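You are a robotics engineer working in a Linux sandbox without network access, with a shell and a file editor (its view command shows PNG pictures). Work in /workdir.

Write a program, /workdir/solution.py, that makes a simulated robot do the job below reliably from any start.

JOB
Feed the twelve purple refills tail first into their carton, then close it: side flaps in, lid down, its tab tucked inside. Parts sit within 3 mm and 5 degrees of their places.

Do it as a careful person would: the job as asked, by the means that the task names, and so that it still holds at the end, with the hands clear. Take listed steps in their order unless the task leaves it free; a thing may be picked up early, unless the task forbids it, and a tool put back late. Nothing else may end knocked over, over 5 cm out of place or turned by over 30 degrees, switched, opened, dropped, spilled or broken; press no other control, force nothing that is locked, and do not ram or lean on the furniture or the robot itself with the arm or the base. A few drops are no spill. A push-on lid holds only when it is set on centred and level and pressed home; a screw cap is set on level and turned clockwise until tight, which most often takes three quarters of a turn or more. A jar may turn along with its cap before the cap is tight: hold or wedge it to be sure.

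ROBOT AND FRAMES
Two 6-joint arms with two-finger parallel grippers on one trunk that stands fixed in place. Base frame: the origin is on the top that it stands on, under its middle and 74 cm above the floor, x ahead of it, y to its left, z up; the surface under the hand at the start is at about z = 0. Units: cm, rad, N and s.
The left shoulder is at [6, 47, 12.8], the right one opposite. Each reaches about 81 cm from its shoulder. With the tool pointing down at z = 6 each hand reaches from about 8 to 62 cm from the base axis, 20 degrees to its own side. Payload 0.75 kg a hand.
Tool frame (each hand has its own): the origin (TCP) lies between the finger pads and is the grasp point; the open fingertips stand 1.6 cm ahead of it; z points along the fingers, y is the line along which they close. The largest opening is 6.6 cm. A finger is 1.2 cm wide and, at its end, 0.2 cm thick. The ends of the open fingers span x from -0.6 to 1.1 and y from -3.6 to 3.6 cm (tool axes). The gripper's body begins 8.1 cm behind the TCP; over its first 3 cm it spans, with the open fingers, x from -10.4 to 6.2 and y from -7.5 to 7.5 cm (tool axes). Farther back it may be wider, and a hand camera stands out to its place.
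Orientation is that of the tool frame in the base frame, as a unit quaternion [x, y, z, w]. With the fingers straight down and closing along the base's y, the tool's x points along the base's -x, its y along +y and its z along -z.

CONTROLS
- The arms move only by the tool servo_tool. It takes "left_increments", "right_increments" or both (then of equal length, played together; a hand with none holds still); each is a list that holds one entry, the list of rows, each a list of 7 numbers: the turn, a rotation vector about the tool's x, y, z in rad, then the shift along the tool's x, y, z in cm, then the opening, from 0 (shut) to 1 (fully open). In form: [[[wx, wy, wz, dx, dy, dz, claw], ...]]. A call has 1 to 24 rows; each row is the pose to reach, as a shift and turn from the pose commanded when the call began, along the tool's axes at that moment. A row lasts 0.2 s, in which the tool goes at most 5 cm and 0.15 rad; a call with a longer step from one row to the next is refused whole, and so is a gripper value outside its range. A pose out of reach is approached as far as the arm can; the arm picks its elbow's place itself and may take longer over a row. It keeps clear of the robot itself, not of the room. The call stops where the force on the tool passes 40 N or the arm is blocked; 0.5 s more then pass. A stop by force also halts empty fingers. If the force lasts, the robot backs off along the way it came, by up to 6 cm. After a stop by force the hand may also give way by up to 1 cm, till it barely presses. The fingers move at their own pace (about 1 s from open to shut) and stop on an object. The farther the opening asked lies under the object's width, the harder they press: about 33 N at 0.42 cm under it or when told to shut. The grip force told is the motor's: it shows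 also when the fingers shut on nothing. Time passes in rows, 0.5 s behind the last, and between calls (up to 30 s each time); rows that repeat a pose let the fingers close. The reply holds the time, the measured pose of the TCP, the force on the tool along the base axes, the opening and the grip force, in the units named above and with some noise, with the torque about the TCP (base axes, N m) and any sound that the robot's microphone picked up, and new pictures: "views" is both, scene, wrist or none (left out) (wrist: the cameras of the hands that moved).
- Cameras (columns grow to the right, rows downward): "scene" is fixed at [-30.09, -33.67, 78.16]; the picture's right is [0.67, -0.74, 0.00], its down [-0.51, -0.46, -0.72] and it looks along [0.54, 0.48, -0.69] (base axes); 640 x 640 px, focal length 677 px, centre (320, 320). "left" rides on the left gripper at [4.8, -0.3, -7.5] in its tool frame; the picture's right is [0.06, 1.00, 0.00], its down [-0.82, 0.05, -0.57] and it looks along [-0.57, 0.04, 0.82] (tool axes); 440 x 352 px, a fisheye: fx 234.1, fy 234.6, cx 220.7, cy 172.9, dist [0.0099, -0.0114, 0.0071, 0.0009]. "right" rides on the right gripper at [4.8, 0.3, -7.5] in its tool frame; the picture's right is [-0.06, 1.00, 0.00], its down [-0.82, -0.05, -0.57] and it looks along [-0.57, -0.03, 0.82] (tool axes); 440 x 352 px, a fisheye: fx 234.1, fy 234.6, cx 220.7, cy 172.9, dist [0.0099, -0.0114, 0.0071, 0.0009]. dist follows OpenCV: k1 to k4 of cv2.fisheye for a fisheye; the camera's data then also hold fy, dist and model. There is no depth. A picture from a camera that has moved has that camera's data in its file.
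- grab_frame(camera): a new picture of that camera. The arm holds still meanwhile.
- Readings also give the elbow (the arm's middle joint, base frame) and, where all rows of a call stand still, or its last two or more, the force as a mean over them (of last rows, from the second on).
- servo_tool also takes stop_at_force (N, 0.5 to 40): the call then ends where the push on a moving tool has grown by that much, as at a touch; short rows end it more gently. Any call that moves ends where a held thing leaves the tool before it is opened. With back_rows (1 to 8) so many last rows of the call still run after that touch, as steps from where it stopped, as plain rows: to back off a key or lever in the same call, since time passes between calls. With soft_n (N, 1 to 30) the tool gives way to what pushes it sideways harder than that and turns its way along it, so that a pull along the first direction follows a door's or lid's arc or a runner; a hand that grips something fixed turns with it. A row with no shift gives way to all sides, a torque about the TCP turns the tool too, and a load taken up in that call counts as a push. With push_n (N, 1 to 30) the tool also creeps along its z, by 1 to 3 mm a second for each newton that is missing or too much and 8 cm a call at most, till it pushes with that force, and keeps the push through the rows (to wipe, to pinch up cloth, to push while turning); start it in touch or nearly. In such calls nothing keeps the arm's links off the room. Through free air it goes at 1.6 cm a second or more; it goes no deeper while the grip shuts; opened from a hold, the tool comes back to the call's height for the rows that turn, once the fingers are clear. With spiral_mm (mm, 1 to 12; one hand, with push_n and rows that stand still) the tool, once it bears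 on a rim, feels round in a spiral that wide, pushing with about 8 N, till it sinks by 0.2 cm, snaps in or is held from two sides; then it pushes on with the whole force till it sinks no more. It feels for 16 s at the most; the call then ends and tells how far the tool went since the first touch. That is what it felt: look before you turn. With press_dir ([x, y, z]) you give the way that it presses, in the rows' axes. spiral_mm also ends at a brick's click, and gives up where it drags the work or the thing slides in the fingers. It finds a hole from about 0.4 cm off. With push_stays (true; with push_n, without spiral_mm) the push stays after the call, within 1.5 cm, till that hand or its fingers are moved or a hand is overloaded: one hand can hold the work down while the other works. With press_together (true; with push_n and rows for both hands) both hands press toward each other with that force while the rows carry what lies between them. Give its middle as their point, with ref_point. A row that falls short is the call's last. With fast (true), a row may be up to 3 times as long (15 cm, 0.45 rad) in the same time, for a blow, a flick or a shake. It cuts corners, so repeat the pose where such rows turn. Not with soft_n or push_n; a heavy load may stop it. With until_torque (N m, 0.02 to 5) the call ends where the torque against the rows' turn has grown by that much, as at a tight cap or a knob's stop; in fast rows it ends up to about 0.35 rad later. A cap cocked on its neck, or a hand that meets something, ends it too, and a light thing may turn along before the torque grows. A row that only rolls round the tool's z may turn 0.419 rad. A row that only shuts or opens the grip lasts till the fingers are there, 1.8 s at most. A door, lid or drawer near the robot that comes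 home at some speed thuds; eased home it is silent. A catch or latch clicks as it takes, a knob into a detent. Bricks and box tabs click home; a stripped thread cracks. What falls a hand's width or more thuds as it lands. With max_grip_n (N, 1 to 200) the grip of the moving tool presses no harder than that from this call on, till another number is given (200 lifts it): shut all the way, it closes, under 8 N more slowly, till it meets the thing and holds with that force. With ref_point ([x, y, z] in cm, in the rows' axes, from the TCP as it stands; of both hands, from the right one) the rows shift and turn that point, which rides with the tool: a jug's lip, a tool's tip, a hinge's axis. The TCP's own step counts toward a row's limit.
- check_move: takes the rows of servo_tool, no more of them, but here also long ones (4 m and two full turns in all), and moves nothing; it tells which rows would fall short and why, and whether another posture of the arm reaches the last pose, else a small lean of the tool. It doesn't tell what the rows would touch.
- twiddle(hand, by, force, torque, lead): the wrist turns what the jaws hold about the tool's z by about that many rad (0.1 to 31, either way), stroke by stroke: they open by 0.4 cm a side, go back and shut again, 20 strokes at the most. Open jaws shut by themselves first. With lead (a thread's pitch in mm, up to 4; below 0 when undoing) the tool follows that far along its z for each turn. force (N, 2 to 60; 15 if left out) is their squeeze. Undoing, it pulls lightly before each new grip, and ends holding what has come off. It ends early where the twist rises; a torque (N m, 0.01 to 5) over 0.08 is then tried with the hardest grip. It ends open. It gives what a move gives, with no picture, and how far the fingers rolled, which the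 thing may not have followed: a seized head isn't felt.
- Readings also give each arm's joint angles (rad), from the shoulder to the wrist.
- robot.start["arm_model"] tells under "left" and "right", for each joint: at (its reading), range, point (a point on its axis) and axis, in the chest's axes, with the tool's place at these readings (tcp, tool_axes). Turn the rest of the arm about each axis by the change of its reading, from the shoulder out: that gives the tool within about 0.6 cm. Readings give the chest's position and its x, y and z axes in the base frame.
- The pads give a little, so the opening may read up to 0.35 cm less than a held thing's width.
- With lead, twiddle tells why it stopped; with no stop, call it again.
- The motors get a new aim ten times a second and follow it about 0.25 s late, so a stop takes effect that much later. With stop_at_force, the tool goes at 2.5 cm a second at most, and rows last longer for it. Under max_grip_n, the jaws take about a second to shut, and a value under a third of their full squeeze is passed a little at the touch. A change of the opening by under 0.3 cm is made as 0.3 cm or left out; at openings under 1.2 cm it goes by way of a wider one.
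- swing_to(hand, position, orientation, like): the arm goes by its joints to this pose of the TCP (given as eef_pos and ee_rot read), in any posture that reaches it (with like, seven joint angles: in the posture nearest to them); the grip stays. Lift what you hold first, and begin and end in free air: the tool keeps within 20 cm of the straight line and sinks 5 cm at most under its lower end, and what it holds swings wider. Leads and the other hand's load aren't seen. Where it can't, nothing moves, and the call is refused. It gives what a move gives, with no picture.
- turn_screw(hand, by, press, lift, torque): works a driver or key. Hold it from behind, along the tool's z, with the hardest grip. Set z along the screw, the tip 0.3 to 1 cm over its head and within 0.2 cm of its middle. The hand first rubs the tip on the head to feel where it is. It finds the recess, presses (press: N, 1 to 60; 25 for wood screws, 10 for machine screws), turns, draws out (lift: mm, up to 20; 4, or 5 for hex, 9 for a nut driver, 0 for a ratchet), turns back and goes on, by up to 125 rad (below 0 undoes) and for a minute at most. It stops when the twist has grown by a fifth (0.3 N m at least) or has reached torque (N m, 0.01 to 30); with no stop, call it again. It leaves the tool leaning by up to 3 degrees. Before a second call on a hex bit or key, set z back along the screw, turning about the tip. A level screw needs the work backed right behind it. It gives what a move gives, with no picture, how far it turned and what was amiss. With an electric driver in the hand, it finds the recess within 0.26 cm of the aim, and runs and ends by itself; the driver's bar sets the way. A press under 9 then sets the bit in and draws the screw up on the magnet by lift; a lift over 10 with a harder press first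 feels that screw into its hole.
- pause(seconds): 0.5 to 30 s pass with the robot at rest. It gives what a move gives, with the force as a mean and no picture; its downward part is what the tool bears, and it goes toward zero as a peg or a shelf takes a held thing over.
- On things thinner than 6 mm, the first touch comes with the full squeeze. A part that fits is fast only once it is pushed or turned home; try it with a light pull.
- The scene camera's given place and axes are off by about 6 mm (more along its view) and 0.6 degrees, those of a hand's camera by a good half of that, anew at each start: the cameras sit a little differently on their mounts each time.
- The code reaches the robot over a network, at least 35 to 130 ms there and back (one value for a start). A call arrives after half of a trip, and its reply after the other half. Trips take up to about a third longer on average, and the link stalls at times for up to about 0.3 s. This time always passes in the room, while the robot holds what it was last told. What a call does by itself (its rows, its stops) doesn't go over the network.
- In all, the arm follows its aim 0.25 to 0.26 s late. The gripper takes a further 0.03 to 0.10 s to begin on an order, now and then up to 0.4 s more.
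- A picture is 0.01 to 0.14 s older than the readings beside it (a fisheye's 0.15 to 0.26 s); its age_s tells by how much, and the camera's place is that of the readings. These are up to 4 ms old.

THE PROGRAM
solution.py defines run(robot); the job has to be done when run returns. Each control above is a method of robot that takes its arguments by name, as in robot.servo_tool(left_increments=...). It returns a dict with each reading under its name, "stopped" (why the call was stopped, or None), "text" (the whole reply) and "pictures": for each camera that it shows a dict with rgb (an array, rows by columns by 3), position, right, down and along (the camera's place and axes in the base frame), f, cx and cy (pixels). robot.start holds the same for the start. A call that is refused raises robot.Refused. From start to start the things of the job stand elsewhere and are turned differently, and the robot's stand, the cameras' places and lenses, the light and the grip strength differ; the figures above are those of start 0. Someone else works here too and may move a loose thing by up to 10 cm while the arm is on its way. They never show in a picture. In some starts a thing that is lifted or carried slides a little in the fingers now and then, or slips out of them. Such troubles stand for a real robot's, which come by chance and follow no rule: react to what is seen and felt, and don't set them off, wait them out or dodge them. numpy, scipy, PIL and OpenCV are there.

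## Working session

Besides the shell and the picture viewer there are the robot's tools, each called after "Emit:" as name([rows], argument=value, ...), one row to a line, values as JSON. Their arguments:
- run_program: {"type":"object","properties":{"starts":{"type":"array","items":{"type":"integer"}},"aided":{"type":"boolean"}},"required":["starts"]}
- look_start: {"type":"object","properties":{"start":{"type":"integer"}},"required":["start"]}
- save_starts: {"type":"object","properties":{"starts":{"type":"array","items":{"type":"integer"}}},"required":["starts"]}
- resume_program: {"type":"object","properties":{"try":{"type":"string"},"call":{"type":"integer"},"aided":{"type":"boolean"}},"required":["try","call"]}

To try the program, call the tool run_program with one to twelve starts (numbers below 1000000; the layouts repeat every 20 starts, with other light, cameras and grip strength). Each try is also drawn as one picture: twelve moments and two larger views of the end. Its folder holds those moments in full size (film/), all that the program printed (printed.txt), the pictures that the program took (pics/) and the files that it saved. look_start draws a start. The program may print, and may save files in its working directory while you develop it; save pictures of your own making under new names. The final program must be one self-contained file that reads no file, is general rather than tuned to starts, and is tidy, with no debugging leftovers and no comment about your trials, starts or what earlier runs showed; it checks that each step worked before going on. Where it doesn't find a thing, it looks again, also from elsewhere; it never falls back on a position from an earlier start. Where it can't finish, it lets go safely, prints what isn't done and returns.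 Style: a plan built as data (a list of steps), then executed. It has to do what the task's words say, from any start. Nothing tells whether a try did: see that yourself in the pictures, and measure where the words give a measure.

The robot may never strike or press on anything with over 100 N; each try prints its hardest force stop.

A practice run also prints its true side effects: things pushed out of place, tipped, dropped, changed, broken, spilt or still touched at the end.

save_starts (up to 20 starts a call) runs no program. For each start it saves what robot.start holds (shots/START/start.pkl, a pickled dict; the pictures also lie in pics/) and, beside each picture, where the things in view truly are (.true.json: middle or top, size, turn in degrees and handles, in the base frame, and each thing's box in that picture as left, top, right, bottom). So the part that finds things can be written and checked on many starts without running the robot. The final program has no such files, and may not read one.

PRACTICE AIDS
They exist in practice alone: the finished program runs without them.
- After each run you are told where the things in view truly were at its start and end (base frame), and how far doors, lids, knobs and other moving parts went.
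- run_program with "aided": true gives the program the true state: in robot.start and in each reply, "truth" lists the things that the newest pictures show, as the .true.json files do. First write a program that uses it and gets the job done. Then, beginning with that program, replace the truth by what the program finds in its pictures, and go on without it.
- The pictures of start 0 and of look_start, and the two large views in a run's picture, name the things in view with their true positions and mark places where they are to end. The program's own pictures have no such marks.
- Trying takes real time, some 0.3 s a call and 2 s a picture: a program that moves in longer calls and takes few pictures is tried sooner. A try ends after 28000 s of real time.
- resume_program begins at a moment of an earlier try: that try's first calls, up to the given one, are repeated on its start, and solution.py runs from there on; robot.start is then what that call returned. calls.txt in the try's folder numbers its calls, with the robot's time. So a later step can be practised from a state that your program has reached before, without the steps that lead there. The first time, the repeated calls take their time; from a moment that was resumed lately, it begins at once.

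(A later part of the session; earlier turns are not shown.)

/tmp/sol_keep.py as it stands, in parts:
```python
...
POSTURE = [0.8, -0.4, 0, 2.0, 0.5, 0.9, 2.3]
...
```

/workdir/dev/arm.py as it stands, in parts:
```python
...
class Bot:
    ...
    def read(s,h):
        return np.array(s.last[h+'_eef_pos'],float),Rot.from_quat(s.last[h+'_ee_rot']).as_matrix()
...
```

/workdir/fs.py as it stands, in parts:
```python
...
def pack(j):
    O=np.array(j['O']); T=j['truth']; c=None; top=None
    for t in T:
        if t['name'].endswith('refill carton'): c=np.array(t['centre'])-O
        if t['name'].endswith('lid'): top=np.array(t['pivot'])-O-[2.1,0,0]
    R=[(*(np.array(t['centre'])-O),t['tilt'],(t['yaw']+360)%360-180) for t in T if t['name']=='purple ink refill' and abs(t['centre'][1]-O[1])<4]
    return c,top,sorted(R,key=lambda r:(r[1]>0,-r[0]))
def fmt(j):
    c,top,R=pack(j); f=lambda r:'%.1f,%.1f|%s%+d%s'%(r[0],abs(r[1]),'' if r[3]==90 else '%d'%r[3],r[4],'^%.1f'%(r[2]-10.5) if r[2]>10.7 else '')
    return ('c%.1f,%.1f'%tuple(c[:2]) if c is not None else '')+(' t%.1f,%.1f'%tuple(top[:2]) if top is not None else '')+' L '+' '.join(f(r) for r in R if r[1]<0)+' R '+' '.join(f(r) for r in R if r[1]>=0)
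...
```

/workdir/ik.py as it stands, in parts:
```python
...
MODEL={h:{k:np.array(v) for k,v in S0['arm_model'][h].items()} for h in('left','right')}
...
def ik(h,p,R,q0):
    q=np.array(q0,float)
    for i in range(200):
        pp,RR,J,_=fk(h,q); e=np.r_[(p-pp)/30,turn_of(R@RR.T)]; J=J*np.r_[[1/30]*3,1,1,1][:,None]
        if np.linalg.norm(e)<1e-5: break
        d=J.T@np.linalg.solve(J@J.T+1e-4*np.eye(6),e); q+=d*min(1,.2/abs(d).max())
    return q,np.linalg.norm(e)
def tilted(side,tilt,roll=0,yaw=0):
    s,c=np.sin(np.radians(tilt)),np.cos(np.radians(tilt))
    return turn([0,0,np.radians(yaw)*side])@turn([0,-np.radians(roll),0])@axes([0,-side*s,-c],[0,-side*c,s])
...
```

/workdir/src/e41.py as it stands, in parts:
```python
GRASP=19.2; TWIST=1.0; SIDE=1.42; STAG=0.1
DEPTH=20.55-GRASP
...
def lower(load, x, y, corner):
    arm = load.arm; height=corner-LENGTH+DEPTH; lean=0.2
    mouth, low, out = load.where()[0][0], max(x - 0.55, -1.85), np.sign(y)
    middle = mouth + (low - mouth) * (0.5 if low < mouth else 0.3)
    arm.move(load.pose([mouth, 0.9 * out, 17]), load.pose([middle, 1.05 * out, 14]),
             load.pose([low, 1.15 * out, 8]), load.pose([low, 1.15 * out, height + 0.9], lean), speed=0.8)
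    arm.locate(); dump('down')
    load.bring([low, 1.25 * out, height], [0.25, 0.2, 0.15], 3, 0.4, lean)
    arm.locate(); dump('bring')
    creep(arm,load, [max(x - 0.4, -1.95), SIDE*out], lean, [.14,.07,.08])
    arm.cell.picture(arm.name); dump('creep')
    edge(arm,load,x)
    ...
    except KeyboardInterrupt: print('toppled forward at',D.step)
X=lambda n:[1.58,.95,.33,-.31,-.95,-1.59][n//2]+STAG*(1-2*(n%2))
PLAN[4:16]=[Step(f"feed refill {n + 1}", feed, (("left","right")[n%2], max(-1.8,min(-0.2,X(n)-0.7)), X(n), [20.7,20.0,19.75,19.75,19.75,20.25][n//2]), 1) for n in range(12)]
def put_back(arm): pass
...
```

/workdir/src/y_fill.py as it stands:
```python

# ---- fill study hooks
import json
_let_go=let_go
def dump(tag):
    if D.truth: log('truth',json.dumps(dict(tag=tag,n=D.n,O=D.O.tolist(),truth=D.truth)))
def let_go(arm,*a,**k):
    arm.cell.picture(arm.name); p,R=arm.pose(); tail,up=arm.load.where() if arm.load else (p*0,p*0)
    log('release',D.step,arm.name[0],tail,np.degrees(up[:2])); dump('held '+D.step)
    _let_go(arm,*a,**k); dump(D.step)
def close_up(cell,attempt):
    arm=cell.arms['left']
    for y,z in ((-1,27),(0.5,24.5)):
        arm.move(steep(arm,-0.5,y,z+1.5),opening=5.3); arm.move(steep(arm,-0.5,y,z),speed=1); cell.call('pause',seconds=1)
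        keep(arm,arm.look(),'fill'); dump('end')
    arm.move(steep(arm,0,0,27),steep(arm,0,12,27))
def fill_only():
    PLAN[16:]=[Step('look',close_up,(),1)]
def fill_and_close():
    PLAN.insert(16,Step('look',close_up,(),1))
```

```bash
cd /workdir; cat > fu.py <<'EOF'
# one line per refill: where it was held, how it landed, and at which stage standing ones toppled
import sys,json,numpy as np
from fs import pack,fmt
for d in sys.argv[1:]:
    print(d[5:]); up=0; line=''; rel={l.split()[2]:l.split(' ',3)[3].strip() for l in open(d+'/release.txt')}
    J=list(map(json.loads,open(d+'/truth.txt')))
    for j in J:
        c,top,R=pack(j); H=[r for r in R if r[2]>11]; S=sorted([r for r in R if r[2]<=11],key=lambda r:r[0]); tag=j['tag'].replace('feed refill ','')
        if tag=='end': break
        pat=''.join('U' if r[3]==90 else 'f' if r[3]>90 else '\\' if r[3]==89 else 'b' for r in S)
        if tag.isdigit():
            r=S[0]; print('  %2s'%tag,rel.get(tag,''),line,'-> %.1f,%+.1f'%r[:2],pat); line=''
        else:
            line+=' '+tag[0]+':'+pat[:3]
            if tag.startswith('held') and H: line+=' [%.1f,%+.1f t%.1f,%.1f]'%(*H[0][:2],*top[:2])
    print('  END',fmt(J[-1]))
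EOF
python3 fu.py runs/058*
```

```text
058_start1021
   1 l [ 2.03 -1.36  4.22] [0.08 0.15]  d: b: c: h: [2.1,-1.3 t0.1,-0.1] -> -0.3,-1.3 f
  END  t-0.1,-0.1 L -0.3,1.3|102-180 R 
058_start1384
   1 l [ 1.67 -1.45  4.28] [0.54 0.21]  d: b: c: h: [1.7,-1.4 t-0.0,-0.1] -> -0.2,-1.3 f
  END  t-0.1,-0.1 L -0.2,1.3|103-180 R 
058_start3013
   1 l [ 1.68 -1.44  4.06] [0.23 0.69]  d: b: c: h: [1.7,-1.3 t-0.0,-0.1] -> -0.3,-1.2 f
  END  t-0.1,-0.1 L -0.3,1.2|103-180 R 
```

```bash
cd /workdir; cat ik.py | head -60; cat runs/058_start1021/creep.txt runs/058_start1384/creep.txt runs/058_start3013/creep.txt
```

```text
exec(open('/workdir/lib.py').read())
S0=pickle.load(open('/workdir/shots/0/start.pkl','rb'))
MODEL={h:{k:np.array(v) for k,v in S0['arm_model'][h].items()} for h in('left','right')}
CH=np.array(S0['chest position']); O=np.array([18.8,.5,0])
def fk(h,q):
    m=MODEL[h]; R,t,lines=np.eye(3),np.zeros(3),[]
    for ax,pt,an in zip(m['axis'],m['point'],q-m['at']):
        lines.append((R@ax,R@pt+t)); s=turn(ax*an); t,R=t+R@(pt-s@pt),R@s
    tcp=R@m['tcp']+t; J=np.array([np.r_[np.cross(a,tcp-o),a] for a,o in lines]).T
    return tcp+CH-O,R@m['tool_axes'].T,J,[o+CH-O for a,o in lines]
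def ik(h,p,R,q0):
    q=np.array(q0,float)
    for i in range(200):
        pp,RR,J,_=fk(h,q); e=np.r_[(p-pp)/30,turn_of(R@RR.T)]; J=J*np.r_[[1/30]*3,1,1,1][:,None]
        if np.linalg.norm(e)<1e-5: break
        d=J.T@np.linalg.solve(J@J.T+1e-4*np.eye(6),e); q+=d*min(1,.2/abs(d).max())
    return q,np.linalg.norm(e)
def tilted(side,tilt,roll=0,yaw=0):
    s,c=np.sin(np.radians(tilt)),np.cos(np.radians(tilt))
    return turn([0,0,np.radians(yaw)*side])@turn([0,-np.radians(roll),0])@axes([0,-side*s,-c],[0,-side*c,s])
if __name__=='__main__':
    q=np.array(S0['right_joint angles']); p,R,_,_=fk('right',q); print(p+O,S0['right_eef_pos'],Rotation.from_matrix(R).as_quat(),S0['right_ee_rot'])
    for tilt,roll,yaw in [(40,0,0),(55,0,0),(72,0,0),(72,20,0),(72,35,0),(40,-20,0),(40,-40,0),(40,20,0),(40,40,0),(30,40,0),(30,60,0),(40,0,30),(40,0,60),(40,0,90),(55,0,90),(65,0,90),(65,0,70),(65,0,50),(90,0,70),(40,0,-30),(60,0,-30),(80,0,-30)]:
        R=tilted(-1,tilt,roll,yaw); p=np.array([0,-1,20.3])-R@TIP; q=np.array(POSTURE)
        for t in np.linspace(.1,1,10): q,e=ik('right',p,tilted(-1,40+(tilt-40)*t,roll*t,yaw*t),q)
        print(tilt,roll,yaw,q,round(e,4),'wrist',fk('right',q)[3][5],'z',R[:,2])
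feed refill 1 0 [ 0.02 -0.29 -0.05]
feed refill 1 1 [-0.03 -0.32  0.02]
feed refill 1 2 [ 0.01 -0.19  0.03]
feed refill 1 3 [ 0.12 -0.23 -0.04]
feed refill 1 4 [ 0.11 -0.16 -0.03]
feed refill 1 5 [-0.   -0.11 -0.05]
feed refill 1 6 [ 0.07 -0.06 -0.05]
feed refill 1 edge 0 [ 0.47 -1.36  0.41]
feed refill 1 edge 1 [ 0.49 -1.36  0.33]
feed refill 1 edge 2 [ 0.48 -1.37  0.38]
feed refill 1 edge 3 [ 0.47 -1.37  0.43]
feed refill 1 edge 4 [ 0.35 -1.38  0.41]
feed refill 1 edge 5 [ 0.23 -1.36  0.55]
feed refill 1 edge 6 [ 0.12 -1.4   0.5 ]
feed refill 1 edge 7 [-0.35 -1.36  0.08]
feed refill 1 0 [ 0.05 -0.26 -0.01]
feed refill 1 1 [ 0.09 -0.3  -0.05]
feed refill 1 2 [ 0.13 -0.18 -0.09]
feed refill 1 3 [ 0.1  -0.18 -0.06]
feed refill 1 4 [ 0.1  -0.17 -0.05]
feed refill 1 5 [-0.03 -0.12  0.06]
feed refill 1 6 [-0.04 -0.08  0.04]
feed refill 1 7 [-0.06 -0.1   0.04]
feed refill 1 8 [ 0.   -0.02  0.  ]
feed refill 1 edge 0 [ 0.4 -1.4  0.2]
feed refill 1 edge 1 [ 0.4  -1.38  0.43]
feed refill 1 edge 2 [ 0.25 -1.43  0.38]
feed refill 1 edge 3 [ 0.18 -1.43  0.57]
feed refill 1 edge 4 [ 0.07 -1.45  0.67]
feed refill 1 edge 5 [ 0.01 -1.45  0.54]
feed refill 1 0 [ 0.23 -0.09 -0.03]
feed refill 1 1 [ 0.1  -0.17  0.03]
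feed refill 1 2 [ 0.01 -0.22  0.  ]
feed refill 1 3 [-0.   -0.21  0.  ]
feed refill 1 4 [ 0.22 -0.09 -0.13]
feed refill 1 5 [ 0.17 -0.03 -0.1 ]
feed refill 1 6 [ 0.07 -0.02 -0.03]
feed refill 1 edge 0 [ 0.47 -1.4   0.32]
feed refill 1 edge 1 [ 0.27 -1.43  0.33]
feed refill 1 edge 2 [ 0.12 -1.44  0.28]
feed refill 1 edge 3 [ 0.   -1.44  0.23]
```

```bash
cd /workdir; cat > t44.py <<'EOF'
exec(open('/workdir/ik.py').read().split("if __name__")[0])
print(MODEL['right']['range'].round(2).tolist())
for tilt in (40,34,28,22):
    for p in ([-1,0.5,41],[-4,-23,41],[4,-14,41],[1,.5,21],[-4,-23,19.2],[-1,-4.5,41],[-1,5.5,41]):
        q=np.array(POSTURE,float)
        q,e=ik('right',np.array(p,float),tilted(-1,tilt),q)
        print(tilt,p,q.round(2),round(e,4))
EOF
python3 t44.py
```

```text
[[-3.05, 3.05], [-1.82, 1.22], [0.0, 0.0], [0.03, 3.11], [-3.05, 3.05], [-1.83, 2.2], [-3.05, 3.05]]
40 [-1, 0.5, 41] [1.25 0.18 0.   0.87 0.21 1.42 2.86] 0.0
40 [-4, -23, 41] [ 0.93 -0.58  0.    1.62  0.4   1.51  2.59] 0.0
40 [4, -14, 41] [ 0.89 -0.21  0.    1.34  0.42  1.45  2.53] 0.0
40 [1, 0.5, 21] [1.2  0.08 0.   1.69 0.36 0.74 2.58] 0.0
40 [-4, -23, 19.2] [ 0.93 -0.71  0.    2.45  0.52  0.88  2.27] 0.0
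40 [-1, -4.5, 41] [ 1.2  -0.01  0.    1.12  0.24  1.38  2.8 ] 0.0
40 [-1, 5.5, 41] [1.29 0.48 0.   0.37 0.18 1.61 2.93] 0.0
34 [-1, 0.5, 41] [1.26 0.3  0.   0.63 0.17 1.64 2.89] 0.0
34 [-4, -23, 41] [ 0.99 -0.52  0.    1.53  0.31  1.61  2.65] 0.0
34 [4, -14, 41] [ 0.93 -0.15  0.    1.22  0.34  1.57  2.58] 0.0
34 [1, 0.5, 21] [1.21 0.12 0.   1.59 0.26 0.88 2.67] 0.0
34 [-4, -23, 19.2] [ 0.99 -0.66  0.    2.38  0.39  0.95  2.41] 0.0
34 [-1, -4.5, 41] [1.22 0.07 0.   0.96 0.2  1.54 2.84] 0.0
34 [-1, 5.5, 41] [1.3  0.65 0.   0.05 0.15 1.86 2.96] 0.0593
28 [-1, 0.5, 41] [1.27 0.6  0.   0.05 0.15 2.02 2.94] 0.017
28 [-4, -23, 41] [ 1.05 -0.45  0.    1.45  0.24  1.71  2.7 ] 0.0
28 [4, -14, 41] [ 0.96 -0.08  0.    1.1   0.27  1.7   2.63] 0.0
28 [1, 0.5, 21] [1.23 0.18 0.   1.48 0.19 1.02 2.74] 0.0
28 [-4, -23, 19.2] [ 1.05 -0.61  0.    2.31  0.28  1.02  2.52] 0.0
28 [-1, -4.5, 41] [1.23 0.18 0.   0.78 0.16 1.72 2.86] 0.0
28 [-1, 5.5, 41] [1.31 0.65 0.   0.05 0.12 1.95 2.95] 0.124
22 [-1, 0.5, 41] [1.29 0.61 0.   0.05 0.12 2.1  2.93] 0.0783
22 [-4, -23, 41] [ 1.09 -0.39  0.    1.37  0.18  1.81  2.74] 0.0
22 [4, -14, 41] [1.   0.   0.   0.98 0.21 1.83 2.66] 0.0
22 [1, 0.5, 21] [1.24 0.24 0.   1.37 0.13 1.17 2.78] 0.0
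22 [-4, -23, 19.2] [ 1.09 -0.55  0.    2.25  0.19  1.11  2.61] 0.0
22 [-1, -4.5, 41] [1.25 0.33 0.   0.51 0.13 1.94 2.89] 0.0
22 [-1, 5.5, 41] [1.32 0.66 0.   0.05 0.09 2.04 2.95] 0.1868
```

```bash
cd /workdir; sed -i 's/SIDE=1.42/SIDE=1.27/; s/\[20.7,20.0,19.75,19.75,19.75,20.25\]/[21.4,20.3,19.75,19.75,19.75,20.25]/; s/lean=0.2$/lean=0.9 if x>1.3 else 0.2/; s/\[1.58,.95,/[1.53,.95,/; s/1.25 \* out, height\]/1.15 * out, height]/' src/e41.py; ./mk.sh a_geo.py b_board.py c_arm.py d_job.py z_dbg.py y_fill.py e41.py; python3 -c "import solution"
```

```text
(no output)
```

Emit:
run_program(starts=[1021,3013,1626], aided=true)

```text
start 1021: the program ran to its end; ended at 586 s after 498 calls; force stops 0; side effects: none; picture: runs/059_start1021/film.png
truly, at the start (base frame, cm): purple ink refill middle [14.8, 14.0, 10.3], turned 180.0 degrees; purple ink refill middle [22.8, 14.0, 10.3], turned 180.0 degrees; purple ink refill middle [14.8, 18.5, 10.3], turned 180.0 degrees; purple ink refill middle [22.8, 18.5, 10.3], turned 180.0 degrees; purple ink refill middle [14.8, 23.0, 10.3], turned 180.0 degrees; purple ink refill middle [22.8, 23.0, 10.3], turned 180.0 degrees; purple ink refill middle [14.8, -13.0, 10.3], turned 180.0 degrees; purple ink refill middle [22.8, -13.0, 10.3], turned 180.0 degrees; purple ink refill middle [14.8, -17.5, 10.3], turned 180.0 degrees; purple ink refill middle [22.8, -17.5, 10.3], turned 180.0 degrees; purple ink refill middle [14.8, -22.0, 10.3], turned 180.0 degrees; purple ink refill middle [22.8, -22.0, 10.3], turned 180.0 degrees; purple ink carton tuck tab middle [23.4, 0.5, 24.1], turned to 12.0 degrees (shut 100.0, open 0.0); purple ink carton lid middle [22.0, 0.5, 21.7], turned to 122.0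 degrees (shut 0.0, open 150.0); purple ink carton left flap middle [19.0, 3.6, 21.1], turned to 112.0 degrees (shut 0.0, open 140.0); purple ink carton right flap middle [19.0, -2.7, 21.0], turned to 118.0 degrees (shut 0.0, open 140.0)
truly, at the end (base frame, cm): purple ink refill middle [18.1, -0.6, 10.5], turned 3.0 degrees; purple ink refill middle [17.5, -0.7, 10.5], turned 179.0 degrees; purple ink refill middle [19.5, -0.5, 10.5], turned 179.0 degrees; purple ink refill middle [18.7, -0.6, 10.5], turned -3.0 degrees; purple ink refill middle [20.7, -0.7, 10.5], turned 178.0 degrees; purple ink refill middle [20.1, -0.7, 10.5], turned 176.0 degrees; purple ink refill middle [17.8, 1.8, 10.5], turned 5.0 degrees; purple ink refill middle [17.0, 1.8, 10.5], turned -1.0 degrees; purple ink refill middle [19.2, 1.5, 10.5], turned 179.0 degrees; purple ink refill middle [18.5, 1.8, 10.5], turned -2.0 degrees; purple ink refill middle [20.5, 1.7, 10.5], turned 164.0 degrees; purple ink refill middle [19.9, 1.8, 10.5], turned -180.0 degrees; purple ink carton left flap middle [19.0, 3.7, 21.0], turned to 116.5 degrees (shut 0.0, open 140.0); purple ink carton right flap middle [18.9, -2.6, 21.0], turned to 118.1 degrees (shut 0.0, open 140.0); purple ink carton tuck tab middle [23.3, 0.5, 24.2], turned to 12.0 degrees (shut 100.0, open 0.0); purple ink carton lid middle [22.0, 0.5, 21.7], turned to 120.6 degrees (shut 0.0, open 150.0)
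truly, parts that move: purple ink carton tuck tab turns from 100 (shut) to 0 (open) degrees: 12 at the start, 12 to 12 on the way, 12 at the end; purple ink carton lid turns from 0 (shut) to 150 (open) degrees: 122 at the start, 120.6 to 122.5 on the way, 120.6 at the end; purple ink carton left flap turns from 0 (shut) to 140 (open) degrees: 112 at the start, 112 to 116.5 on the way, 116.5 at the end; purple ink carton right flap turns from 0 (shut) to 140 (open) degrees: 118 at the start, 118 to 118.1 on the way, 118.1 at the end
Done: twelve refills are in the carton, and it is closed.
lef 116.5 lid 120.6 rig 118.1 tuc 12 [2. 0.]

start 3013: the program ran to its end; ended at 465 s after 397 calls; force stops 0; side effects: dozen refill is still touched; picture: runs/059_start3013/film.png
truly, at the start (base frame, cm): purple ink refill middle [14.8, 9.0, 10.3], turned 180.0 degrees; purple ink refill middle [22.8, 9.0, 10.3], turned 180.0 degrees; purple ink refill middle [14.8, 13.5, 10.3], turned 180.0 degrees; purple ink refill middle [22.8, 13.5, 10.3], turned 180.0 degrees; purple ink refill middle [14.8, 18.0, 10.3], turned 180.0 degrees; purple ink refill middle [22.8, 18.0, 10.3], turned 180.0 degrees; purple ink refill middle [14.8, -18.0, 10.3], turned 180.0 degrees; purple ink refill middle [22.8, -18.0, 10.3], turned 180.0 degrees; purple ink refill middle [14.8, -22.5, 10.3], turned 180.0 degrees; purple ink refill middle [22.8, -22.5, 10.3], turned 180.0 degrees; purple ink refill middle [14.8, -27.0, 10.3], turned 180.0 degrees; purple ink refill middle [22.8, -27.0, 10.3], turned 180.0 degrees; purple ink carton tuck tab middle [23.4, -4.5, 24.1], turned to 12.0 degrees (shut 100.0, open 0.0); purple ink carton right flap middle [19.0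, -7.7, 21.0], turned to 118.0 degrees (shut 0.0, open 140.0); purple ink carton lid middle [22.0, -4.5, 21.7], turned to 122.0 degrees (shut 0.0, open 150.0); purple ink carton left flap middle [19.0, -1.4, 21.1], turned to 112.0 degrees (shut 0.0, open 140.0)
truly, at the end (base frame, cm): purple ink refill middle [17.8, -5.8, 10.5], turned 180.0 degrees; purple ink refill middle [22.8, 9.0, 10.3], turned 179.0 degrees; purple ink refill middle [19.7, -5.8, 10.5], turned -178.0 degrees; purple ink refill middle [19.1, -5.8, 10.5], turned -178.0 degrees; purple ink refill middle [20.8, -5.6, 10.5], turned 178.0 degrees; purple ink refill middle [20.2, -5.8, 10.5], turned -179.0 degrees; purple ink refill middle [16.9, -3.7, 31.7], turned -93.0 degrees; purple ink refill middle [22.8, -18.0, 10.3], turned 179.0 degrees; purple ink refill middle [19.4, -3.5, 10.5], turned 177.0 degrees; purple ink refill middle [18.8, -3.5, 10.5], turned 174.0 degrees; purple ink refill middle [20.5, -3.4, 10.5], turned 180.0 degrees; purple ink refill middle [20.0, -3.3, 10.5], turned 178.0 degrees; purple ink carton tuck tab middle [23.4, -4.5, 24.2], turned to 12.0 degrees (shut 100.0, open 0.0); purple ink carton lid middle [22.1, -4.5, 21.7], turned to 120.3 degrees (shut 0.0, open 150.0); purple ink carton left flap middle [19.0, -1.4, 21.1], turned to 113.9 degrees (shut 0.0, open 140.0); purple ink carton right flap middle [19.0, -7.7, 21.0], turned to 118.1 degrees (shut 0.0, open 140.0)
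truly, parts that move: purple ink carton tuck tab turns from 100 (shut) to 0 (open) degrees: 12 at the start, 12 to 12 on the way, 12 at the end; purple ink carton right flap turns from 0 (shut) to 140 (open) degrees: 118 at the start, 118 to 118.1 on the way, 118.1 at the end; purple ink carton lid turns from 0 (shut) to 150 (open) degrees: 122 at the start, 120.3 to 122.7 on the way, 120.3 at the end; purple ink carton left flap turns from 0 (shut) to 140 (open) degrees: 112 at the start, 112 to 113.9 on the way, 113.9 at the end
feed refill 10: the refill's tail has caught at the mouth
Not done: feed refill 10; feed refill 11; feed refill 12; look
lef 113.9 lid 120.5 rig 118.1 tuc 12 [ 2.1 -0.1]

start 1626: the program ran to its end; ended at 74 s after 62 calls; force stops 0; side effects: none; picture: runs/059_start1626/film.png
truly, at the start (base frame, cm): purple ink refill middle [14.8, 19.0, 10.3], turned 180.0 degrees; purple ink refill middle [22.8, 19.0, 10.3], turned 180.0 degrees; purple ink refill middle [14.8, 23.5, 10.3], turned 180.0 degrees; purple ink refill middle [22.8, 23.5, 10.3], turned 180.0 degrees; purple ink refill middle [14.8, 28.0, 10.3], turned 180.0 degrees; purple ink refill middle [22.8, 28.0, 10.3], turned 180.0 degrees; purple ink refill middle [14.8, -8.0, 10.3], turned 180.0 degrees; purple ink refill middle [22.8, -8.0, 10.3], turned 180.0 degrees; purple ink refill middle [14.8, -12.5, 10.3], turned 180.0 degrees; purple ink refill middle [22.8, -12.5, 10.3], turned 180.0 degrees; purple ink refill middle [14.8, -17.0, 10.3], turned 180.0 degrees; purple ink refill middle [22.8, -17.0, 10.3], turned 180.0 degrees; purple ink carton tuck tab middle [23.4, 5.5, 24.1], turned to 12.0 degrees (shut 100.0, open 0.0); purple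 ink carton right flap middle [19.0, 2.3, 21.0], turned to 118.0 degrees (shut 0.0, open 140.0); purple ink carton lid middle [22.0, 5.5, 21.7], turned to 122.0 degrees (shut 0.0, open 150.0); purple ink carton left flap middle [19.0, 8.6, 21.1], turned to 112.0 degrees (shut 0.0, open 140.0)
truly, at the end (base frame, cm): purple ink refill middle [14.8, 19.0, 10.3], turned 166.0 degrees; purple ink refill middle [22.8, 19.0, 10.3], turned 166.0 degrees; purple ink refill middle [14.8, 23.5, 10.3], turned 166.0 degrees; purple ink refill middle [22.8, 23.5, 10.3], turned 166.0 degrees; purple ink refill middle [18.6, 4.5, 10.3], turned -6.0 degrees; purple ink refill middle [22.8, 28.0, 10.3], turned 166.0 degrees; purple ink refill middle [14.8, -8.0, 10.3], turned 166.0 degrees; purple ink refill middle [22.8, -8.0, 10.3], turned 166.0 degrees; purple ink refill middle [14.8, -12.5, 10.3], turned 166.0 degrees; purple ink refill middle [22.8, -12.5, 10.3], turned 166.0 degrees; purple ink refill middle [14.8, -17.0, 10.3], turned 166.0 degrees; purple ink refill middle [22.8, -17.0, 10.3], turned 166.0 degrees; purple ink carton left flap middle [19.0, 8.5, 21.1], turned to 112.0 degrees (shut 0.0, open 140.0); purple ink carton tuck tab middle [23.4, 5.4, 24.2], turned to 12.0 degrees (shut 100.0, open 0.0); purple ink carton lid middle [22.1, 5.4, 21.7], turned to 121.8 degrees (shut 0.0, open 150.0); purple ink carton right flap middle [19.0, 2.3, 21.0], turned to 118.0 degrees (shut 0.0, open 140.0)
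truly, parts that move: purple ink carton tuck tab turns from 100 (shut) to 0 (open) degrees: 12 at the start, 12 to 12 on the way, 12 at the end; purple ink carton right flap turns from 0 (shut) to 140 (open) degrees: 118 at the start, 118 to 118 on the way, 118 at the end; purple ink carton lid turns from 0 (shut) to 150 (open) degrees: 122 at the start, 121.7 to 122 on the way, 121.8 at the end; purple ink carton left flap turns from 0 (shut) to 140 (open) degrees: 112 at the start, 112 to 112 on the way, 112 at the end
toppled forward at feed refill 1
```

```bash
cd /workdir; python3 fu.py runs/059*
```

```text
059_start1021
   1 l [ 1.66 -1.28  4.94] [0.63 0.05]  d: b: c: h: [1.8,-1.3 t-0.0,-0.1] -> 1.9,-1.3 b
   2 r [1.43 1.08 4.63] [ 0.92 -0.12]  d:b b:b c:b h:b [1.5,+1.1 t-0.0,0.1] -> 1.6,+1.2 \b
   3 l [ 1.19 -1.15  3.86] [-0.08 -0.18]  d:\b b:\b c:bb h:\\ [1.2,-1.3 t-0.0,-0.1] -> 1.2,-1.3 U\\
   4 r [0.82 1.22 3.73] [ 0.11 -0.19]  d:U\\ b:U\\ c:U\\ h:U\\ [0.9,+1.2 t-0.0,0.1] -> 0.8,+1.3 UU\\
   5 l [ 0.49 -0.86  2.67] [ 0.33 -0.26]  d:UU\ b:UU\ c:UU\ h:bbb [0.6,-1.0 t-0.0,0.0] -> 0.4,-1.0 Ubb\\
   6 r [0.2  1.   3.09] [ 0.1  -0.17]  d:Ubb b:bbb c:bbb h:bbb [0.3,+1.0 t-0.0,0.1] -> 0.5,+1.0 bbb\\\
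   7 l [-0.08 -1.25  3.33] [-0.09  0.54]  d:bbb b:bbb c:bbb h:bbb [-0.1,-1.1 t-0.0,-0.1] -> -0.1,-1.2 Ubbb\\\
   8 r [-0.43  1.35  3.24] [ 0.59 -0.35]  d:Ubb b:Ubb c:Ubb h:Ubb [-0.3,+1.3 t-0.0,0.1] -> -0.5,+1.3 fUbbb\\\
   9 l [-0.64 -1.15  3.13] [0.04 0.16]  d:fUb b:UUb c:UUb h:bbb [-0.7,-1.2 t-0.0,-0.1] -> -0.7,-1.2 Ub\bbb\\\
  10 r [-1.06  1.31  3.22] [ 0.1  -0.33]  d:Ubb b:Ubb c:Ubb h:Ubb [-1.1,+1.3 t-0.0,0.0] -> -1.2,+1.3 UUbbbbb\\\
  11 l [-1.41 -1.13  3.51] [0.07 0.19]  d:UUb b:UUb c:UUb h:bbb [-1.4,-1.1 t-0.1,-0.1] -> -1.1,-1.2 bbbbbbbb\\\
  12 r [-1.71  1.24  3.83] [-0.   -0.07]  d:bbb b:fUU c:UUU h:UUU [-1.7,+1.2 t-0.1,0.0] -> -1.8,+1.3 UUUUUUUUUUUU
  END  t-0.1,0.0 L 1.9,1.2|-2 1.3,1.2|-4 0.7,1.0|-1 -0.1,1.1|+177 -0.7,1.1|-177 -1.3,1.2|-1 R 1.7,1.2|-16 1.1,1.3|+0 0.4,1.0|-1 -0.3,1.3|+178 -1.0,1.3|-175 -1.8,1.3|+179
059_start1626
   1 l [ 1.72 -1.32  5.14] [0.8  0.84]  d: b: c: h: [1.9,-1.2 t0.1,-0.1] -> -0.2,-1.0 f
  END  t-0.0,-0.1 L -0.2,1.0|102+174 R 
059_start3013
   1 l [ 1.62 -1.09  4.42] [ 0.74 -0.07]  d: b: c: h: [1.6,-1.1 t-0.0,-0.1] -> 1.9,-1.1 b
   2 r [1.4  1.34 5.06] [ 0.72 -0.13]  d:b b:b c:b h:b [1.5,+1.4 t-0.0,0.1] -> 1.1,+1.2 Ub
   3 l [ 1.03 -1.28  3.74] [0.32 0.39]  d:Ub b:Ub c:bb h:bb [1.1,-1.3 t-0.0,-0.1] -> 0.7,-1.3 fUU
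   4 r [0.82 1.31 3.64] [ 0.18 -0.38]  d:fUU b:UUU c:bbb h:bbb [0.9,+1.3 t-0.0,0.1] -> 0.9,+1.3 \bbb
   5 l [ 0.46 -1.24  3.32] [0.17 0.  ]  d:Ubb b:Ubb c:Ubb h:bbb [0.5,-1.3 t-0.0,-0.1] -> 0.4,-1.3 Ubbb\
   6 r [0.22 1.08 3.26] [-0.13 -0.08]  d:Ubb b:Ubb c:Ubb h:bbb [0.2,+1.1 t-0.0,0.1] -> 0.1,+1.1 Ubbbb\
   7 l [-0.24 -1.2   3.24] [0.05 0.09]  d:Ubb b:Ubb c:Ubb h:bbb [-0.2,-1.2 t-0.0,0.0] -> -0.2,-1.3 \bbbbb\
   8 r [-0.39  1.25  3.08] [ 0.46 -0.31]  d:Ubb b:Ubb c:bbb h:bbb [-0.4,+1.2 t-0.0,0.1] -> -0.1,+1.2 bbbbbb\\
   9 l [-0.87 -1.27  3.18] [0.15 0.14]  d:bbb b:bbb c:bbb h:bbb [-0.9,-1.3 t-0.0,-0.1] -> -1.0,-1.3 Ubbbbbb\\
  END  t-0.0,-0.1 L 2.0,1.2|89-3 1.4,1.3|88+0 0.9,1.3|88+2 0.2,1.3|87+2 -1.0,1.3|+0 R 1.7,1.0|89+1 1.2,1.2|88-3 0.5,0.9|88-2 -0.1,1.0|87-5
```

```bash
cd /workdir; ls; ls src; wc -l src/*.py; cat mk.sh st.sh
```

```text
__pycache__
ba.pkl
ba.py
cl.sh
dev
dump.py
fs.py
fu.py
hs.py
ik.py
lib.py
mk.sh
mont.py
ob2.py
obs.py
ov.py
pics
runs
shots
show.py
solution.py
src
src_old1
src_old2
src_old3
st.sh
start0
t1.py
t10.py
t11.py
t12.py
t13.py
t14.py
t15.py
t16.py
t17.py
t18.py
t19.py
t2.py
t20.py
t21.py
t22.py
t23.py
t24.py
t25.py
t26.py
t27.py
t28.py
t29.py
t3.py
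t30.py
t31.py
t32.py
t33.py
t34.py
t35.py
t36.py
t37.py
t38.py
t39.py
t4.py
t40.py
t41.py
t42.py
t43.py
t44.py
t5.py
t6.py
t7.py
t8.py
t9.py
tv.py
v
a_geo.py
b_board.py
c_arm.py
closure_ok.txt
d_job.py
e10.py
e11.py
e12.py
e13.py
e14.py
e15.py
e16.py
e17.py
e18.py
e19.py
e20.py
e21.py
e22.py
e23.py
e24.py
e25.py
e26.py
e27.py
e28.py
e29.py
e30.py
e31.py
e32.py
e33.py
e34.py
e35.py
e36.py
e37.py
e38.py
e39.py
e40.py
e41.py
e5.py
e7.py
e8.py
e9.py
s_state.py
y_close.py
y_fill.py
z_dbg.py
   126 src/a_geo.py
   193 src/b_board.py
   318 src/c_arm.py
   420 src/d_job.py
    54 src/e10.py
    17 src/e11.py
    42 src/e12.py
    19 src/e13.py
    58 src/e14.py
    59 src/e15.py
     9 src/e16.py
    17 src/e17.py
    18 src/e18.py
    12 src/e19.py
    16 src/e20.py
    15 src/e21.py
    19 src/e22.py
    58 src/e23.py
    85 src/e24.py
    23 src/e25.py
    22 src/e26.py
    13 src/e27.py
    79 src/e28.py
    10 src/e29.py
     1 src/e30.py
     9 src/e31.py
     1 src/e32.py
    16 src/e33.py
    16 src/e34.py
    45 src/e35.py
    56 src/e36.py
    34 src/e37.py
    17 src/e38.py
    14 src/e39.py
    56 src/e40.py
    66 src/e41.py
    45 src/e5.py
    29 src/e7.py
    34 src/e8.py
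    19 src/e9.py
     1 src/s_state.py
    34 src/y_close.py
    20 src/y_fill.py
   114 src/z_dbg.py
  2329 total
#!/bin/sh
cd /workdir/src; cat "$@" > ../solution.py
#!/bin/sh
# st.sh run stepnumber -> src/s_state.py ; prints the call number
f=$(ls /workdir/runs/$1/state_$2_*.txt); echo $f
sed 's/^STATE [0-9]* /D.S=/' $f > /workdir/src/s_state.py
```

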